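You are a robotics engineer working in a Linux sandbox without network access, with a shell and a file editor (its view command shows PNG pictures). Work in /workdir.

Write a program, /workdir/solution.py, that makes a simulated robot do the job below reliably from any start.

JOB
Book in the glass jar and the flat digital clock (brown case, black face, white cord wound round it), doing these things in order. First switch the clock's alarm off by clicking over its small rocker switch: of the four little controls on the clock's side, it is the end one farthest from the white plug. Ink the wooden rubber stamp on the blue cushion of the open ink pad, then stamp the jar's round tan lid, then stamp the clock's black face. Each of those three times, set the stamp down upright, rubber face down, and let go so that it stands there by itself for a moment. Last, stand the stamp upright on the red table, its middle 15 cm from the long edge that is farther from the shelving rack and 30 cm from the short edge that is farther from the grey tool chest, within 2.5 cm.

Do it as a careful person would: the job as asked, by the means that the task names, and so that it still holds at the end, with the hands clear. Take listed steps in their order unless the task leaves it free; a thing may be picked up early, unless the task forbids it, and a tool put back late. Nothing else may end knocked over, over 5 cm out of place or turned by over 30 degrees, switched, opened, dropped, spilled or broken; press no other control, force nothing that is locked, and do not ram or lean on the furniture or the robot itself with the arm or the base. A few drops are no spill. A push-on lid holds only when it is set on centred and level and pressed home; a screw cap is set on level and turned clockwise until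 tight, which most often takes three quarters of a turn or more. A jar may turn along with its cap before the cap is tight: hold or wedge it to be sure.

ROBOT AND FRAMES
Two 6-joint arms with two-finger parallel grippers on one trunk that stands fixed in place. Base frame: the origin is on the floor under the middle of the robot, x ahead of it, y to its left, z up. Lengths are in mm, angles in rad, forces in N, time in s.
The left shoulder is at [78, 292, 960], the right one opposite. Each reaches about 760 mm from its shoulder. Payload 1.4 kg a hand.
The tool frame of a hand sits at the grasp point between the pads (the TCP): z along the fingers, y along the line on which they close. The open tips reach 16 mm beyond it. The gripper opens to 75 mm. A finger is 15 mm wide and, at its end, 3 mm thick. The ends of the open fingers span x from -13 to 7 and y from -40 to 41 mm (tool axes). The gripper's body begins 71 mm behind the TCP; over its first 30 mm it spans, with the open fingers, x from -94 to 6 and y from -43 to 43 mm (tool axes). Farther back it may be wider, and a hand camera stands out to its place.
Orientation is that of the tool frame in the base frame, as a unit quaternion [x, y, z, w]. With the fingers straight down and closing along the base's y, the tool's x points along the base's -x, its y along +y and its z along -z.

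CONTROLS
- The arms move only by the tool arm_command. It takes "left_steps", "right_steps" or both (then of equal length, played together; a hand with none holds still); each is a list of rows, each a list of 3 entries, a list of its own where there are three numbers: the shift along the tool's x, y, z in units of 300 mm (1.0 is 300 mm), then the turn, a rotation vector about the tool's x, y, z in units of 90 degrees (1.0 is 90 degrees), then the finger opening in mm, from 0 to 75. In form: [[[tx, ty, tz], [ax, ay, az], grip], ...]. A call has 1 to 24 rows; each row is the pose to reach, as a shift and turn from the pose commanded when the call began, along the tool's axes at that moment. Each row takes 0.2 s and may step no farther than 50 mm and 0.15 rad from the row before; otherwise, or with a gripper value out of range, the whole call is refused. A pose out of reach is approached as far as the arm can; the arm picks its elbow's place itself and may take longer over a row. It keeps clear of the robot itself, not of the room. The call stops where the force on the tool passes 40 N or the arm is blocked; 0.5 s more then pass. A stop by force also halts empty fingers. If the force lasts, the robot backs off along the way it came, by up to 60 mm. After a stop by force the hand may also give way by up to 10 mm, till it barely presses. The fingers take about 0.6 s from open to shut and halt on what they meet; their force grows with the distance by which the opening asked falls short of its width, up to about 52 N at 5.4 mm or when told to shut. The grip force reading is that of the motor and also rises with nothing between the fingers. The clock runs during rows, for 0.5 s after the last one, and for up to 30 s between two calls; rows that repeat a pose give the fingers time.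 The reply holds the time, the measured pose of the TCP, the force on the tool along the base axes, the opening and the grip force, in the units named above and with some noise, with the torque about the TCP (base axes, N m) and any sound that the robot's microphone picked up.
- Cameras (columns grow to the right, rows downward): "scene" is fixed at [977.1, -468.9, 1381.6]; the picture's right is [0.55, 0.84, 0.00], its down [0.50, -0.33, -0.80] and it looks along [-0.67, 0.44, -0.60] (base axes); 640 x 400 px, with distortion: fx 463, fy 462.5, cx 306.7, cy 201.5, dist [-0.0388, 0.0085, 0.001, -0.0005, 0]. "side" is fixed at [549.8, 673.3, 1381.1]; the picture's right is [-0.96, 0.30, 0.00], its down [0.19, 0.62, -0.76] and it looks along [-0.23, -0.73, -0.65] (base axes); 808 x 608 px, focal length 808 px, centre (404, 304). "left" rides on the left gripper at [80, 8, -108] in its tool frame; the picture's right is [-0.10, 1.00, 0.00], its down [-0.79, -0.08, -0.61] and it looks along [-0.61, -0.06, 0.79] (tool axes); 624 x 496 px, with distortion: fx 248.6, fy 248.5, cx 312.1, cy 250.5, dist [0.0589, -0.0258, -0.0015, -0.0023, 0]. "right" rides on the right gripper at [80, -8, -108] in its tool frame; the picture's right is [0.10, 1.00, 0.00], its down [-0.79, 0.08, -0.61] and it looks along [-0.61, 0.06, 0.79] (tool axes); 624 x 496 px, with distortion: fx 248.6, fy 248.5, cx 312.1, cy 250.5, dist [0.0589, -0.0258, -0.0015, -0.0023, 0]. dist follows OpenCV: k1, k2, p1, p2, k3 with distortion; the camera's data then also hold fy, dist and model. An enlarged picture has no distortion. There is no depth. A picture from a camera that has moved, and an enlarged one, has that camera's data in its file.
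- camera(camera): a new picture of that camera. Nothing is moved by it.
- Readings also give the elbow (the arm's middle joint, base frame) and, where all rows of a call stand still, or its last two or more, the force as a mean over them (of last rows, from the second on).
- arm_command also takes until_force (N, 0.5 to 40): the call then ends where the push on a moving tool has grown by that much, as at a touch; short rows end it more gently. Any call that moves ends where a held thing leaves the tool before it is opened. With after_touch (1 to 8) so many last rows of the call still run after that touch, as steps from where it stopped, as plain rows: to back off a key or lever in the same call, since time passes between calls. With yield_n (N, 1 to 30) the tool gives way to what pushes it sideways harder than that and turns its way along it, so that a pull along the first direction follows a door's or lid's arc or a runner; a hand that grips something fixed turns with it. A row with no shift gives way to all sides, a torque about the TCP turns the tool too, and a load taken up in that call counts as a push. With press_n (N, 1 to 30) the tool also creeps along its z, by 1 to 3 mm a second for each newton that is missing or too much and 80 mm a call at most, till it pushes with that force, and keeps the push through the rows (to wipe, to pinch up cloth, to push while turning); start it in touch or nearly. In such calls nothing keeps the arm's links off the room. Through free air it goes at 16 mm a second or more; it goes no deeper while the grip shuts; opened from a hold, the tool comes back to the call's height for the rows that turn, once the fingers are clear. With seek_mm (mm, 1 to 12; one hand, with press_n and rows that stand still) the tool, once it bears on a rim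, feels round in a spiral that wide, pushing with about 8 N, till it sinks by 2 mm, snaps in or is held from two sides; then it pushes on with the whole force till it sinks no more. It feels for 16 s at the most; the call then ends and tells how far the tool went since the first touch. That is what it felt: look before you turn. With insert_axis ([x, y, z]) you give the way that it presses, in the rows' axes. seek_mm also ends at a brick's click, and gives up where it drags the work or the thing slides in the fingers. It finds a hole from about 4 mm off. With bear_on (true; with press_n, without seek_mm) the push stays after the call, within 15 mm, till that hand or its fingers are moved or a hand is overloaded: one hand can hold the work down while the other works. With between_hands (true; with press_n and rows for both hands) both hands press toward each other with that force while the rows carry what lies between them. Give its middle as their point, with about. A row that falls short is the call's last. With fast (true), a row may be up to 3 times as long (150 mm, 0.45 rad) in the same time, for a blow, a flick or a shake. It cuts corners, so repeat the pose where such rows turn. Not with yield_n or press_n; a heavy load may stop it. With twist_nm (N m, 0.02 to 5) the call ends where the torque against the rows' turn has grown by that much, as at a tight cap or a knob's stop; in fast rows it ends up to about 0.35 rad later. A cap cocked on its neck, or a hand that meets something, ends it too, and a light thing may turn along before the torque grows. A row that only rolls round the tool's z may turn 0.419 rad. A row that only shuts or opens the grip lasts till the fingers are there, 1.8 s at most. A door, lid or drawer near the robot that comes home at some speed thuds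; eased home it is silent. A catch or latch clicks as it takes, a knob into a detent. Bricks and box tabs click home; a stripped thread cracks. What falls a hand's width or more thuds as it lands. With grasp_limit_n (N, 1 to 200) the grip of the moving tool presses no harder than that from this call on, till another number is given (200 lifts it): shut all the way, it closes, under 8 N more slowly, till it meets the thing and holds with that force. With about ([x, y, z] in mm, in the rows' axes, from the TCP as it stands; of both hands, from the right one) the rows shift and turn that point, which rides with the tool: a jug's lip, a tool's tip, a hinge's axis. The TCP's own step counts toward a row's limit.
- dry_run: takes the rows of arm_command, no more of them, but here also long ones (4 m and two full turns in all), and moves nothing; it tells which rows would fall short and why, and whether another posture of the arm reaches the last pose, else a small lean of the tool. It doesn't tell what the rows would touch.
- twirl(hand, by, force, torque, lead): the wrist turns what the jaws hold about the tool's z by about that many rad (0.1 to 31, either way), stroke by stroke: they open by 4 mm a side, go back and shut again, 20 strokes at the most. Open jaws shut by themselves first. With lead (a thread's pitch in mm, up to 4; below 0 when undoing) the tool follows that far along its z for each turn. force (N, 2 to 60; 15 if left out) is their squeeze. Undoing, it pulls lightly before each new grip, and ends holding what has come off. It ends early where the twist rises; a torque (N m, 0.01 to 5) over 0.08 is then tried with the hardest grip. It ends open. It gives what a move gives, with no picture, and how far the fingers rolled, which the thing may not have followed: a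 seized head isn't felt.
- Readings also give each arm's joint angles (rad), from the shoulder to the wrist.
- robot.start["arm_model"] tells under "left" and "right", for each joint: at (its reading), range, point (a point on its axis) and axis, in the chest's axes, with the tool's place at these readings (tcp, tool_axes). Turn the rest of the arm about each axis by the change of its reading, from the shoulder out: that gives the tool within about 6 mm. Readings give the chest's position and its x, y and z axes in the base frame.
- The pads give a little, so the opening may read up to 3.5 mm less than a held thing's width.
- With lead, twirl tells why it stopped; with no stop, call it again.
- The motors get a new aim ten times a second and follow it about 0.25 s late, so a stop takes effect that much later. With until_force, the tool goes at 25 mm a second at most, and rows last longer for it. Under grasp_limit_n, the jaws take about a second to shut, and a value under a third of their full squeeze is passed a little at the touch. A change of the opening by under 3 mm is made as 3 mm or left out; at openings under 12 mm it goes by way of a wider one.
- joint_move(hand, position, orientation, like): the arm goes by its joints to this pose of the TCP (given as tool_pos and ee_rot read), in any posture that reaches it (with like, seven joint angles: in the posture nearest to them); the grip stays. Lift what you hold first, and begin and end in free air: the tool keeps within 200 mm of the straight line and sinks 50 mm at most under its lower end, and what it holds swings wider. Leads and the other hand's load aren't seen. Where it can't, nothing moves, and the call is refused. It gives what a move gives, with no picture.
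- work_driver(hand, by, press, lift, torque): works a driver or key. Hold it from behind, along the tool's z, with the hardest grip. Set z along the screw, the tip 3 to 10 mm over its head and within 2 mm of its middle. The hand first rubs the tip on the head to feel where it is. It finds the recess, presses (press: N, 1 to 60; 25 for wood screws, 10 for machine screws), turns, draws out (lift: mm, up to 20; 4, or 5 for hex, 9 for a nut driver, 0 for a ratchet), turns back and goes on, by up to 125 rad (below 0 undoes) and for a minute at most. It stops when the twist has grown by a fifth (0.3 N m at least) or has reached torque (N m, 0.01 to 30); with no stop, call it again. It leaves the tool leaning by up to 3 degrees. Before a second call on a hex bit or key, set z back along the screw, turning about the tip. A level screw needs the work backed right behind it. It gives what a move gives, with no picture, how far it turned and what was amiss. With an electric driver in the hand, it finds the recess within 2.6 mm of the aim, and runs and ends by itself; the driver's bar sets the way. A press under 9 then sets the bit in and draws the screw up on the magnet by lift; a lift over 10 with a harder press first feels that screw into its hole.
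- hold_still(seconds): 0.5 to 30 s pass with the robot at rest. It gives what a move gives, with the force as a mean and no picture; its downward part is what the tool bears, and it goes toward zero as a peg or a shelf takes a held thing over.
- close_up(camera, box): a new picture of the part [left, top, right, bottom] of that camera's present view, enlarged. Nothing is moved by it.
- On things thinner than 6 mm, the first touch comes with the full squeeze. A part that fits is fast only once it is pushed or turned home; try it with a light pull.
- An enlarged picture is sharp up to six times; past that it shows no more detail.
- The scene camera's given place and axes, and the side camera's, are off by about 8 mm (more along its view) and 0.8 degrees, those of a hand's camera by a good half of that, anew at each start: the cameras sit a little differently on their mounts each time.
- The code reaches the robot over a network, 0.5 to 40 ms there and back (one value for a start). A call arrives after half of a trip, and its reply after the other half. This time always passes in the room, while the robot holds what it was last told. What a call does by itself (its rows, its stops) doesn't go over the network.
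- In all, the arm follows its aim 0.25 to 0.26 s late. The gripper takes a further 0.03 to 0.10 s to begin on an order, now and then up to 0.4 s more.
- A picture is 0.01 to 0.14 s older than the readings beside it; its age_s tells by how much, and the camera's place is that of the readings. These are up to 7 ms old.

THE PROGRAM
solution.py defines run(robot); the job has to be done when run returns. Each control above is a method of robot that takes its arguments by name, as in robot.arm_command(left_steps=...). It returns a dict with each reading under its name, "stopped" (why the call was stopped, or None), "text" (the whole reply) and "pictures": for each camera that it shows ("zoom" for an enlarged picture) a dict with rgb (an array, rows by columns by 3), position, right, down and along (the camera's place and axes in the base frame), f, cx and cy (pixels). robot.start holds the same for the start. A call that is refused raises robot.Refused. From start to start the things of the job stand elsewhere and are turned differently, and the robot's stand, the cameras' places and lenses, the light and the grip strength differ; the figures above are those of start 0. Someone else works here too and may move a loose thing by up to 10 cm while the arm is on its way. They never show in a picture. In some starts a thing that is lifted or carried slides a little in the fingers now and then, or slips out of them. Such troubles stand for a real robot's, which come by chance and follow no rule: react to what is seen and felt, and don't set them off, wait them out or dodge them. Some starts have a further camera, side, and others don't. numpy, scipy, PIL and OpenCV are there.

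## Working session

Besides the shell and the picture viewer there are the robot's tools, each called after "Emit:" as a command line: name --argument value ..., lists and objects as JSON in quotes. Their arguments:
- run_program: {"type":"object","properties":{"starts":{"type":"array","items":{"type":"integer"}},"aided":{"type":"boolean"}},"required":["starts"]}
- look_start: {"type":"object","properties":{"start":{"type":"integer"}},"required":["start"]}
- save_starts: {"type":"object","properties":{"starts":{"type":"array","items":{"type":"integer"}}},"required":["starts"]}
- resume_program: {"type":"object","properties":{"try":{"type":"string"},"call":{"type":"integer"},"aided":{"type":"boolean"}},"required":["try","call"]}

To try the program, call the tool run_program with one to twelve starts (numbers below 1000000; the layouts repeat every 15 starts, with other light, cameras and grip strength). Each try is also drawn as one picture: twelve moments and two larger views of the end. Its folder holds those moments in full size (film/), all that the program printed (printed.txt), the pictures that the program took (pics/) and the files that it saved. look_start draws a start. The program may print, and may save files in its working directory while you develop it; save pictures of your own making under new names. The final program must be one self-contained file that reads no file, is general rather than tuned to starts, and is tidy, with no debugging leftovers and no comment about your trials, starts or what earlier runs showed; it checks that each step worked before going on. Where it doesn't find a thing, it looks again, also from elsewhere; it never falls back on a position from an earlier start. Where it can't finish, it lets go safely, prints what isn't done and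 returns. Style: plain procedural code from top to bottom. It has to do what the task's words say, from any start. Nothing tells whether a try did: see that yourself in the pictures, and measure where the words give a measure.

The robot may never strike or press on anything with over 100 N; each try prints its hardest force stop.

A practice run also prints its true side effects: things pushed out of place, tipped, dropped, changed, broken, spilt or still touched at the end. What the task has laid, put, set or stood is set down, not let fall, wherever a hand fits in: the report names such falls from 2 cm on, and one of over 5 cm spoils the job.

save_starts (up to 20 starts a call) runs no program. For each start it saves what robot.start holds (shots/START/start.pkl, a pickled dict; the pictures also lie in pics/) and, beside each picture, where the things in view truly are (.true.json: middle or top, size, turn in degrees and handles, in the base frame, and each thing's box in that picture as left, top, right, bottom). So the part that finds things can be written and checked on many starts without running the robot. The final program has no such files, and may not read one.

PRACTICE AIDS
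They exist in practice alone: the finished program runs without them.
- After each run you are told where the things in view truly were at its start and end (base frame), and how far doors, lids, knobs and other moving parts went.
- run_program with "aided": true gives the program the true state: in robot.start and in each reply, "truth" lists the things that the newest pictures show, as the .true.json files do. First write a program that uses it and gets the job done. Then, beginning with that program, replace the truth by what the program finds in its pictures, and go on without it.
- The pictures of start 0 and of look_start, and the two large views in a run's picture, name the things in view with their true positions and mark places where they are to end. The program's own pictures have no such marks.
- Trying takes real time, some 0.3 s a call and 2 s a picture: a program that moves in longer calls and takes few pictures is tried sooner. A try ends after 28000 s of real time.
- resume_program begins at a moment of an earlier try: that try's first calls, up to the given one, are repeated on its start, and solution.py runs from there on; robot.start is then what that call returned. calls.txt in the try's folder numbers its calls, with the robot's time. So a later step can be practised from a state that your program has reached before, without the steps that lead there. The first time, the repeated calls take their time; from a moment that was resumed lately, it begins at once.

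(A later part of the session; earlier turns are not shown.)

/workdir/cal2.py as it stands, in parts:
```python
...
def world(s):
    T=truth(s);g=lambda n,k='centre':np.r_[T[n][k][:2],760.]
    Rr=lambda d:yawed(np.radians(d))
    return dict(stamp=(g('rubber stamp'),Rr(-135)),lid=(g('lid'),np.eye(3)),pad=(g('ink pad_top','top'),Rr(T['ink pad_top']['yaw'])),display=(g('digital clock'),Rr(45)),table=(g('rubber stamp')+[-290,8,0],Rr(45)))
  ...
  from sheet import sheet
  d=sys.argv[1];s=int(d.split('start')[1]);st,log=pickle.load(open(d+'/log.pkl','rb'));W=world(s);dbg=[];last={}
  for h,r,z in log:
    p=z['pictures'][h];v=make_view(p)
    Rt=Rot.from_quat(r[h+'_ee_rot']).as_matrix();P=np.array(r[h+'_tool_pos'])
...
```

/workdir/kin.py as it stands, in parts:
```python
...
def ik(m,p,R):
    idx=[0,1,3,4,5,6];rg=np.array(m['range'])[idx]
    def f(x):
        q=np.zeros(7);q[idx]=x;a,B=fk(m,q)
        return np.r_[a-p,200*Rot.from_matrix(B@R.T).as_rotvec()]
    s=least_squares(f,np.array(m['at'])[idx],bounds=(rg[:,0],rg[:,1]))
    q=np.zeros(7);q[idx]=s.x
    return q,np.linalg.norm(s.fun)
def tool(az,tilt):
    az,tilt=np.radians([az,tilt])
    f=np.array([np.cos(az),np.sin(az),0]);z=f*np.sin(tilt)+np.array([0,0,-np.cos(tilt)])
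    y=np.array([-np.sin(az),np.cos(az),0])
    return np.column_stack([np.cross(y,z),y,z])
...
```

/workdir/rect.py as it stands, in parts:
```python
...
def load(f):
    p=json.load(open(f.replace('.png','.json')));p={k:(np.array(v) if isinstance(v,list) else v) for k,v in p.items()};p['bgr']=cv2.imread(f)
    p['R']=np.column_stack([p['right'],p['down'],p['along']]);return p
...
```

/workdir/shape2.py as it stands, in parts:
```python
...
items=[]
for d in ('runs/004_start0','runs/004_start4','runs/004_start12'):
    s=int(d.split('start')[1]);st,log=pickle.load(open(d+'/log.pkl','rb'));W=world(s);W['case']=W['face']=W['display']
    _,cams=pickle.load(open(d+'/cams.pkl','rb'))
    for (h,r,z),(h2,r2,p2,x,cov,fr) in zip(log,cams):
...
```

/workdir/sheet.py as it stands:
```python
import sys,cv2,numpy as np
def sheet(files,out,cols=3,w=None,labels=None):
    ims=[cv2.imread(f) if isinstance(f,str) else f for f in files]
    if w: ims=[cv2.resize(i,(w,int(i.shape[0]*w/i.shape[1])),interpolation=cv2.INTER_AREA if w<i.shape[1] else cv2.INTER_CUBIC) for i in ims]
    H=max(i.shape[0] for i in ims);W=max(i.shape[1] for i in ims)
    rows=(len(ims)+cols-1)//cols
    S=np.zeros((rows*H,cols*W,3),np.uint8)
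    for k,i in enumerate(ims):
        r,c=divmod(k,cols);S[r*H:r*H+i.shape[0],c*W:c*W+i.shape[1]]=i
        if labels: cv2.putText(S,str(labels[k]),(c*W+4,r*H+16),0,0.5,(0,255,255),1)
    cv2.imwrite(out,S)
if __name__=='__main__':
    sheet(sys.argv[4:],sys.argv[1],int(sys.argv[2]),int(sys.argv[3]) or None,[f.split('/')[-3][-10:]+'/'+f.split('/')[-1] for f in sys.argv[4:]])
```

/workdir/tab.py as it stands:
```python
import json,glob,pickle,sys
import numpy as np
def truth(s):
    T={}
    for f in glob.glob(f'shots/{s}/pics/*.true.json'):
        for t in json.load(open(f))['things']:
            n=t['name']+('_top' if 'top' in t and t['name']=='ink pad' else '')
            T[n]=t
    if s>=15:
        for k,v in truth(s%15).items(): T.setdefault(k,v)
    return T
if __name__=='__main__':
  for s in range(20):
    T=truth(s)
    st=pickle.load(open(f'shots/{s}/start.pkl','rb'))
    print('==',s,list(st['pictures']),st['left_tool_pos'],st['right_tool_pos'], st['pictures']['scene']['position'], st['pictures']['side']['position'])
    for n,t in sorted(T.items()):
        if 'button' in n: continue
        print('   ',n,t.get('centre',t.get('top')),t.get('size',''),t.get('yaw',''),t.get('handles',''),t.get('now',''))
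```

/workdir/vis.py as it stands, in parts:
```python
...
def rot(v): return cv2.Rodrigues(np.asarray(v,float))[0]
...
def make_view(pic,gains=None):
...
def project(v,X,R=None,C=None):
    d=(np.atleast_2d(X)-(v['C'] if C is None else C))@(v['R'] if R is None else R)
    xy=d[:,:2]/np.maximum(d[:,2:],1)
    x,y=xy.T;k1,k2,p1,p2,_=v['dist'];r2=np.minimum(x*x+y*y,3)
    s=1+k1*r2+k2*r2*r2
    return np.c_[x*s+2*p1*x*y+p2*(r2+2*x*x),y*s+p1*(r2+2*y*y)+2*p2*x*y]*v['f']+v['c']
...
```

View /workdir/v/b.png

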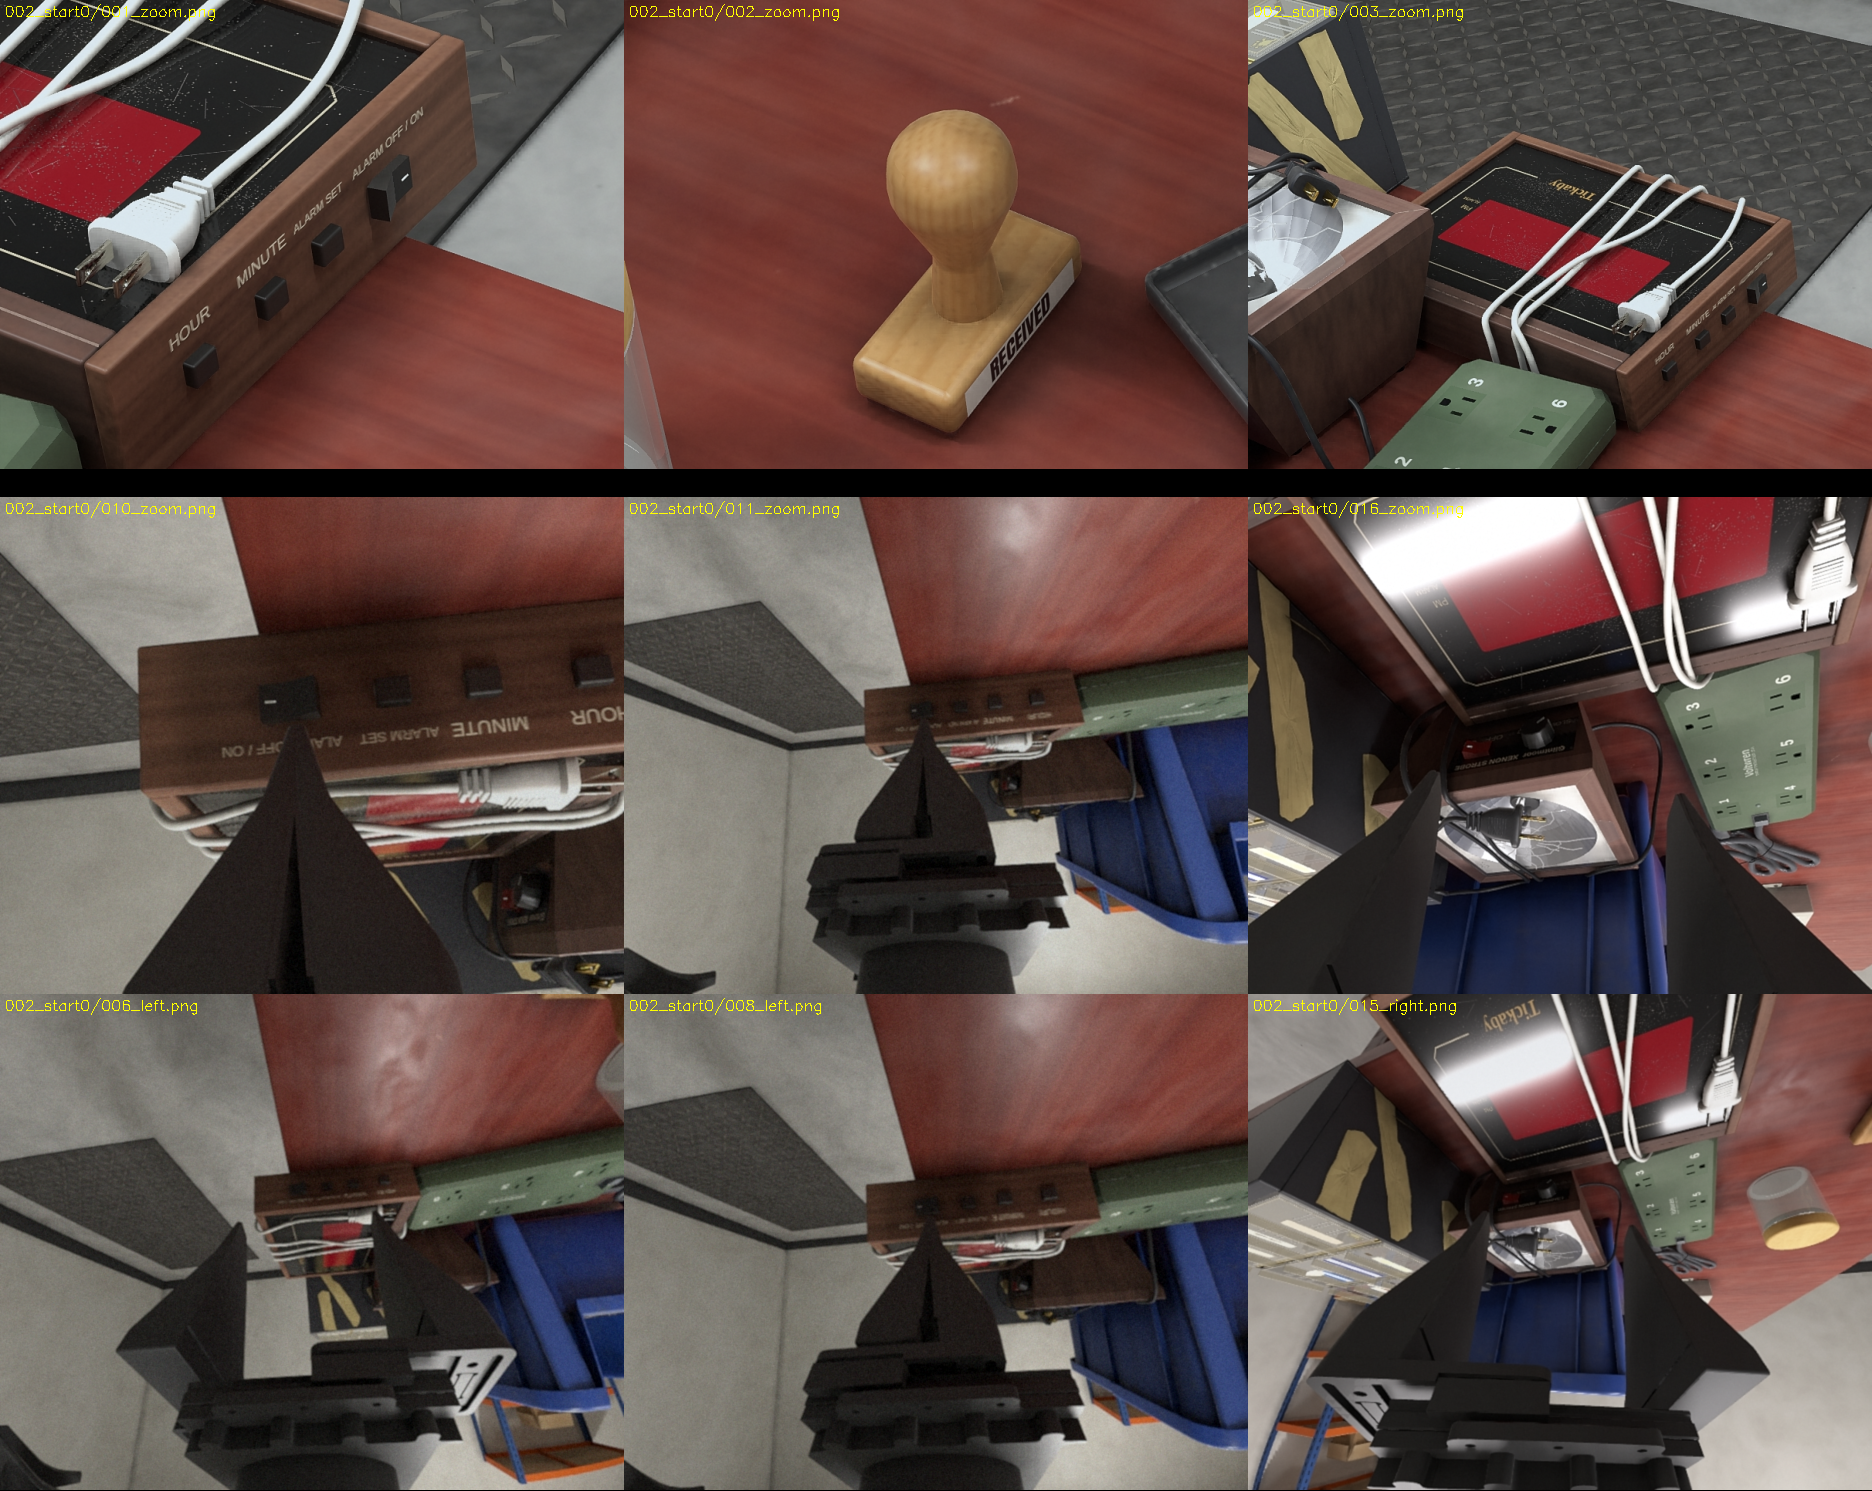

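```bash
cd /workdir && python3 kin.py; cat rect.py; python3 - <<'E'
from tab import truth
import numpy as np
for s in range(15):
    T=truth(s);c=np.array(T['digital clock']['centre'][:2]);j=np.array(T['lid']['centre'][:2]);st=np.array(T['rubber stamp']['centre'][:2])
    u=np.array([.7071,.7071]);v=np.array([.7071,-.7071])
    L=np.array([60,300]);R=np.array([60,-300])
    g=st+[28,113]
    print(s,c,'L->near spot',int(np.linalg.norm(c+25*u-57*v-L)),'L->far spot',int(np.linalg.norm(c-22*u+40*v-L)),'R->jar',int(np.linalg.norm(j-R)),'L->jar',int(np.linalg.norm(j-L)),'R->goal',int(np.linalg.norm(g-R)),'R->pad',int(np.linalg.norm(np.array(T['ink pad_top']['top'][:2])-R)),T['ink pad_top']['top'],T['ink pad_top']['yaw'],T['ink pad']['centre'][:2],T['clock plug']['centre'][:2]-c)
E
```

```text
(array([431.14378254, -67.84089515, 833.32188868]), array([[-0.53299384,  0.71259219,  0.45621389],
       [ 0.53893142,  0.70157522, -0.46621048],
       [-0.65228507, -0.00262121, -0.75797376]]))
left jar 606 0:-- 10:-- 20:-- 30:-- 40:0.84 50:1.25 60:1.52 70:1.71 80:1.84 90:1.91
left jar+ 606 0:-- 10:-- 20:-- 30:-- 40:0.61 50:1.13 60:1.44 70:1.66 80:1.81 90:1.91
left jar moved 689 0:-- 10:-- 20:-- 30:-- 40:-- 50:-- 60:0.81 70:1.14 80:1.33 90:1.42
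left stamp 508 0:-- 10:0.72 20:1.19 30:1.50 40:1.76 50:1.96 60:2.13 70:2.24 80:2.30 90:--
left pad near 296 0:1.94 10:2.13 20:2.32 30:2.50 40:2.68 50:2.85 60:3.01 70:-- 80:-- 90:--
left pad near up 296 0:1.68 10:1.86 20:2.03 30:2.21 40:2.38 50:2.56 60:2.73 70:2.91 80:-- 90:--
left pad far 474 0:0.52 10:1.08 20:1.42 30:1.69 40:1.92 50:2.12 60:2.28 70:2.40 80:2.47 90:--
left goal 498 0:-- 10:0.87 20:1.27 30:1.57 40:1.81 50:2.02 60:2.18 70:2.29 80:2.35 90:--
left switch 618 0:-- 10:-- 20:-- 30:-- 40:0.99 50:1.32 60:1.53 70:1.66 80:1.73 90:1.73
right clock 623 0:-- 10:-- 20:-- 30:-- 40:0.76 50:1.19 60:1.46 70:1.64 80:1.76 90:1.80
right clock+ 623 0:-- 10:-- 20:-- 30:-- 40:0.47 50:1.07 60:1.38 70:1.60 80:1.74 90:1.82
right mid 568 0:-- 10:-- 20:0.24 30:1.04 40:1.39 50:1.63 60:1.82 70:1.95 80:2.03 90:2.03
right stamp 669 0:-- 10:-- 20:-- 30:-- 40:-- 50:0.80 60:1.15 70:1.35 80:1.45 90:1.48
right jar 671 0:-- 10:-- 20:-- 30:-- 40:-- 50:0.36 60:1.01 70:1.28 80:1.45 90:1.54
right jar 721 0:-- 10:-- 20:-- 30:-- 40:-- 50:-- 60:-- 70:0.79 80:1.05 90:1.17
left clock 707 0:-- 10:-- 20:-- 30:-- 40:-- 50:-- 60:0.64 70:1.02 80:1.20 90:1.27
left clock 758 0:-- 10:-- 20:-- 30:-- 40:-- 50:-- 60:-- 70:-- 80:0.57 90:0.74
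import json,cv2,numpy as np
from cal import project,rz
def load(f):
    p=json.load(open(f.replace('.png','.json')));p={k:(np.array(v) if isinstance(v,list) else v) for k,v in p.items()};p['bgr']=cv2.imread(f)
    p['R']=np.column_stack([p['right'],p['down'],p['along']]);return p
def rectify(p,O,a,b,ra,rb,s,grid=10):
    A,B=np.meshgrid(np.arange(ra[0],ra[1],1/s),np.arange(rb[0],rb[1],1/s))
    X=np.array(O)+A.reshape(-1,1)*np.array(a)+B.reshape(-1,1)*np.array(b)
    uv,_=project(p,p['R'],p['position'],X);uv=uv.reshape(*A.shape,2).astype(np.float32)
    im=cv2.remap(p['bgr'],uv[...,0],uv[...,1],cv2.INTER_CUBIC)
    for x in range(int(np.ceil(ra[0]/grid))*grid,int(ra[1]),grid):
        c=int((x-ra[0])*s);cv2.line(im,(c,0),(c,8),(0,255,255));
        if x%(2*grid)==0: cv2.putText(im,str(x),(c-8,20),0,.4,(0,255,255))
        for y in range(int(np.ceil(rb[0]/grid))*grid,int(rb[1]),grid):
            r=int((y-rb[0])*s);im[max(r-1,0):r+1,max(c-1,0):c+1]=(0,255,0)
            if y%(2*grid)==0: cv2.putText(im,str(y),(0,r+4),0,.4,(0,255,255))
    return im
if __name__=='__main__':
    from sheet import sheet
    U=np.array([.7071,.7071,0]);V=np.array([.7071,-.7071,0]);Z=np.array([0,0,1.])
    p=load('runs/002_start0/pics/003_zoom.png')
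    a=rectify(p,[586,-161,807],V,-U,(-145,145),(-105,105),3.2)
    p=load('runs/002_start0/pics/001_zoom.png')
    b=rectify(p,np.array([586,-161,785])-118*V,-U,-Z,(-100,100),(-35,35),4.6)
    p=load('runs/002_start0/pics/002_zoom.png')
    d=p['along'];c=rectify(p,[495,142,778],U,V,(-60,60),(-40,40),4.5)
    im=np.zeros((700,1860,3),np.uint8);im[:a.shape[0],:a.shape[1]]=a;im[:b.shape[0],935:935+b.shape[1]]=b;im[335:335+c.shape[0],935:935+c.shape[1]]=c
    cv2.imwrite('v/a.png',im)
0 [ 586. -161.] L->near spot 644 L->far spot 738 R->jar 721 L->jar 563 R->goal 722 R->pad 611 [367.0, 229.0, 774.0] -163.0 [377.0, 194.0] [-42.  99.]
1 [ 586. -161.] L->near spot 644 L->far spot 738 R->jar 721 L->jar 563 R->goal 722 R->pad 509 [457.0, 20.0, 774.0] 70.0 [423.0, 33.0] [-42.  99.]
2 [ 586. -161.] L->near spot 644 L->far spot 738 R->jar 721 L->jar 563 R->goal 722 R->pad 540 [340.0, 162.0, 774.0] -40.0 [363.0, 189.0] [-42.  99.]
3 [ 621. -196.] L->near spot 694 L->far spot 787 R->jar 726 L->jar 606 R->goal 719 R->pad 484 [425.0, 18.0, 774.0] -138.0 [449.0, -9.0] [-42.  99.]
4 [ 551. -126.] L->near spot 595 L->far spot 688 R->jar 719 L->jar 521 R->goal 728 R->pad 532 [338.0, 154.0, 774.0] 45.0 [312.0, 179.0] [-42. 100.]
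5 [ 621. -126.] L->near spot 652 L->far spot 741 R->jar 771 L->jar 590 R->goal 772 R->pad 504 [411.0, 63.0, 774.0] -15.0 [420.0, 97.0] [-42.  99.]
6 [ 586. -161.] L->near spot 644 L->far spot 738 R->jar 721 L->jar 563 R->goal 722 R->pad 458 [344.0, 60.0, 774.0] -45.0 [370.0, 85.0] [-42.  99.]
7 [ 621. -126.] L->near spot 652 L->far spot 741 R->jar 771 L->jar 590 R->goal 772 R->pad 576 [485.0, 90.0, 774.0] 122.0 [454.0, 71.0] [-42. 100.]
8 [ 515. -161.] L->near spot 591 L->far spot 688 R->jar 669 L->jar 494 R->goal 679 R->pad 441 [321.0, 56.0, 774.0] 58.0 [290.0, 75.0] [-42.  99.]
9 [ 551. -126.] L->near spot 595 L->far spot 688 R->jar 719 L->jar 521 R->goal 728 R->pad 590 [353.0, 213.0, 774.0] 103.0 [318.0, 205.0] [-42.  99.]
10 [ 551. -196.] L->near spot 641 L->far spot 738 R->jar 671 L->jar 539 R->goal 672 R->pad 480 [367.0, 69.0, 774.0] 131.0 [340.0, 45.0] [-42.  99.]
11 [ 551. -126.] L->near spot 595 L->far spot 688 R->jar 719 L->jar 521 R->goal 728 R->pad 481 [295.0, 120.0, 774.0] -128.0 [324.0, 98.0] [-42.  99.]
12 [ 586. -161.] L->near spot 644 L->far spot 738 R->jar 721 L->jar 563 R->goal 722 R->pad 515 [373.0, 109.0, 774.0] -161.0 [385.0, 75.0] [-42.  99.]
13 [ 551. -196.] L->near spot 641 L->far spot 738 R->jar 671 L->jar 539 R->goal 672 R->pad 463 [328.0, 78.0, 774.0] -166.0 [337.0, 43.0] [-42.  99.]
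14 [ 586. -161.] L->near spot 644 L->far spot 738 R->jar 721 L->jar 563 R->goal 722 R->pad 520 [443.0, 53.0, 774.0] 148.0 [424.0, 22.0] [-42.  99.]
```

```bash
cd /workdir && python3 - <<'E'
import pickle,numpy as np,cv2
from vis import *
from cal2 import world
from sheet import sheet
ims=[]
for d in ('runs/004_start0','runs/004_start4','runs/004_start12'):
    s=int(d.split('start')[1]);st,log=pickle.load(open(d+'/log.pkl','rb'));W=world(s)
    _,cams=pickle.load(open(d+'/cams.pkl','rb'))
    for i in (19,26):
        h,r,z=log[i];x=cams[i][3];v=make_view(z['pictures'][h]);v['R']=rot(x[:3])@v['R'];v['C']=v['C']+x[3:]
        p,R=W['display'];S=2.2
        A,B=np.meshgrid(np.arange(-140,140,1/S),np.arange(-105,105,1/S))
        X=p+A.reshape(-1,1)*np.array([.7071,-.7071,0])+B.reshape(-1,1)*np.array([.7071,.7071,0])+[0,0,50]
        uv=project(v,X).reshape(*A.shape,2).astype(np.float32)
        im=cv2.remap(z['pictures'][h]['rgb'][...,::-1].copy(),uv[...,0],uv[...,1],cv2.INTER_CUBIC)
        for a in range(-140,141,20):
            cv2.putText(im,str(a),(int((a+140)*S)-8,12),0,.35,(0,255,255))
            for b in range(-100,101,20):
                cv2.circle(im,(int((a+140)*S),int((b+105)*S)),1,(0,255,0),-1)
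                if a==0: cv2.putText(im,str(b),(0,int((b+105)*S)+4),0,.35,(0,255,255))
        ims.append(im)
sheet(ims,'v/a.png',3)
E
```

```text
(no output)
```

View /workdir/v/a.png

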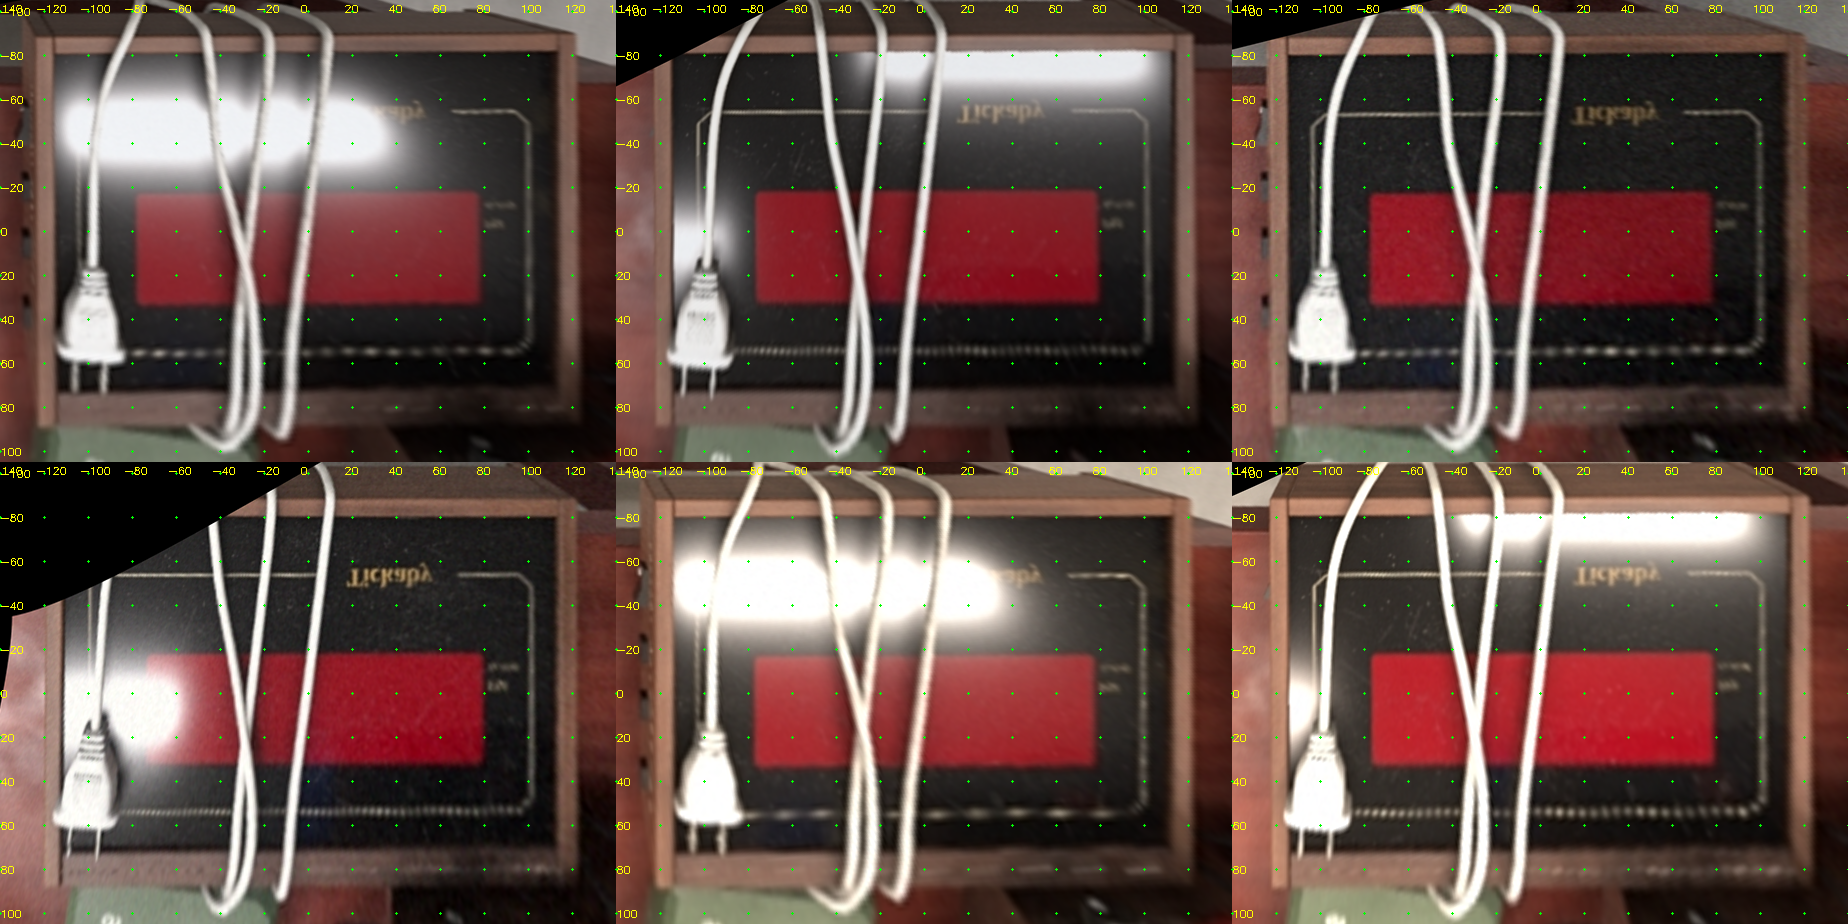

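```bash
cd /workdir
python3 - <<'E'
from kin import *
M=pickle.load(open('shots/0/start.pkl','rb'))['arm_model']['left']
for name,r,z,tilts in [('stamp',510,830,(20,30,40)),('pad near',296,835,(20,30,45,55)),('pad far',474,835,(20,30,45,55)),('pad far up',474,960,(30,45,55)),('lid',563,915,(45,50,55,60)),('lid far',606,915,(45,50,55,60)),('lid far up',606,945,(45,50,55,60)),('clock',644,875,(50,55,60)),('clock far',694,875,(55,58,60,65)),('clock far up',694,900,(55,58,60,65))]:
    for t in tilts:
        ok=[]
        for da in range(-80,81,10):
            q,e=ik(M,np.array([60+r*np.cos(-.4),300+r*np.sin(-.4),z]),tool(np.degrees(-.4)+da,t))
            rg=np.array(M['range']);m=np.minimum(q-rg[:,0],rg[:,1]-q);m[2]=9
            if e<1 and m.min()>0.08 and q[3]>0.4: ok.append(da)
        print(name,t,(ok[0],ok[-1],len(ok)) if ok else None)
for s in range(15):
    st=pickle.load(open(f'shots/{s}/start.pkl','rb'));print(s,st['left_tool_pos'],st['right_tool_pos'],st['chest position'])
E
ls runs/004_start0/film runs/002_start0/film
```

```text
stamp 20 (-80, 80, 17)
stamp 30 (-80, 80, 17)
stamp 40 (-80, 80, 17)
pad near 20 (-80, 80, 17)
pad near 30 (-80, 80, 17)
pad near 45 (-80, 80, 17)
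pad near 55 (-80, 80, 17)
pad far 20 (-80, 80, 17)
pad far 30 (-80, 80, 17)
pad far 45 (-80, 80, 17)
pad far 55 (-80, 80, 17)
pad far up 30 (-70, 70, 15)
pad far up 45 (-70, 70, 15)
pad far up 55 (-70, 70, 15)
lid 45 (-60, 60, 13)
lid 50 (-60, 60, 13)
lid 55 (-60, 60, 13)
lid 60 (-60, 60, 13)
lid far 45 (-40, 40, 9)
lid far 50 (-50, 50, 11)
lid far 55 (-50, 50, 11)
lid far 60 (-50, 50, 11)
lid far up 45 (-30, 30, 7)
lid far up 50 (-40, 40, 9)
lid far up 55 (-50, 50, 11)
lid far up 60 (-50, 50, 11)
clock 50 (-30, 30, 7)
clock 55 (-40, 40, 9)
clock 60 (-50, 50, 11)
clock far 55 (-10, 10, 3)
clock far 58 (-20, 20, 5)
clock far 60 (-20, 20, 5)
clock far 65 (-30, 30, 7)
clock far up 55 None
clock far up 58 (-10, 10, 3)
clock far up 60 (-20, 20, 5)
clock far up 65 (-30, 30, 7)
0 [277.1, 186.8, 1013.7] [285.7, -430.6, 1011.6] [-0.1, 0.2, 960.0]
1 [291.0, 160.2, 1014.0] [305.5, -131.5, 1013.6] [0.1, 0.0, 960.1]
2 [301.7, 145.7, 1014.6] [282.4, -434.7, 1012.4] [0.0, 0.2, 960.1]
3 [295.3, 149.8, 1013.8] [265.9, -456.5, 1012.3] [0.0, 0.2, 960.0]
4 [322.1, 229.9, 1014.2] [292.9, -418.7, 1009.6] [0.0, -0.1, 960.2]
5 [290.8, 164.5, 1013.8] [285.4, -428.9, 1013.6] [0.1, 0.0, 960.2]
6 [304.8, 138.3, 1014.1] [278.0, -440.6, 1009.5] [0.0, -0.0, 959.9]
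7 [322.8, 225.9, 1014.1] [286.3, -429.6, 1012.2] [0.1, -0.1, 959.8]
8 [278.3, 185.5, 1013.5] [280.2, -436.3, 1012.3] [0.0, -0.0, 960.1]
9 [318.9, 234.9, 1013.4] [398.0, -301.1, 884.4] [-0.0, -0.1, 959.9]
10 [302.3, 138.6, 1014.9] [268.6, -452.0, 1012.1] [0.2, -0.1, 960.0]
11 [275.7, 187.6, 1013.7] [289.0, -419.6, 1010.9] [0.1, 0.0, 960.1]
12 [278.8, 185.3, 1013.5] [279.4, -436.4, 1010.1] [-0.1, 0.1, 960.0]
13 [251.8, 103.4, 1014.2] [272.2, -455.5, 1012.5] [0.1, 0.1, 960.1]
14 [304.2, 134.7, 1014.7] [278.1, -442.5, 1010.9] [0.0, -0.0, 960.1]
runs/002_start0/film:
00_0s.png
01_0s.png
02_5s.png
03_5s.png
04_5s.png
05_5s.png
06_11s.png
07_11s.png
08_11s.png
09_11s.png
10_11s.png
11_11s.png

runs/004_start0/film:
00_0s.png
01_6s.png
02_13s.png
03_13s.png
04_18s.png
05_25s.png
06_31s.png
07_36s.png
08_41s.png
09_41s.png
10_49s.png
11_49s.png
```

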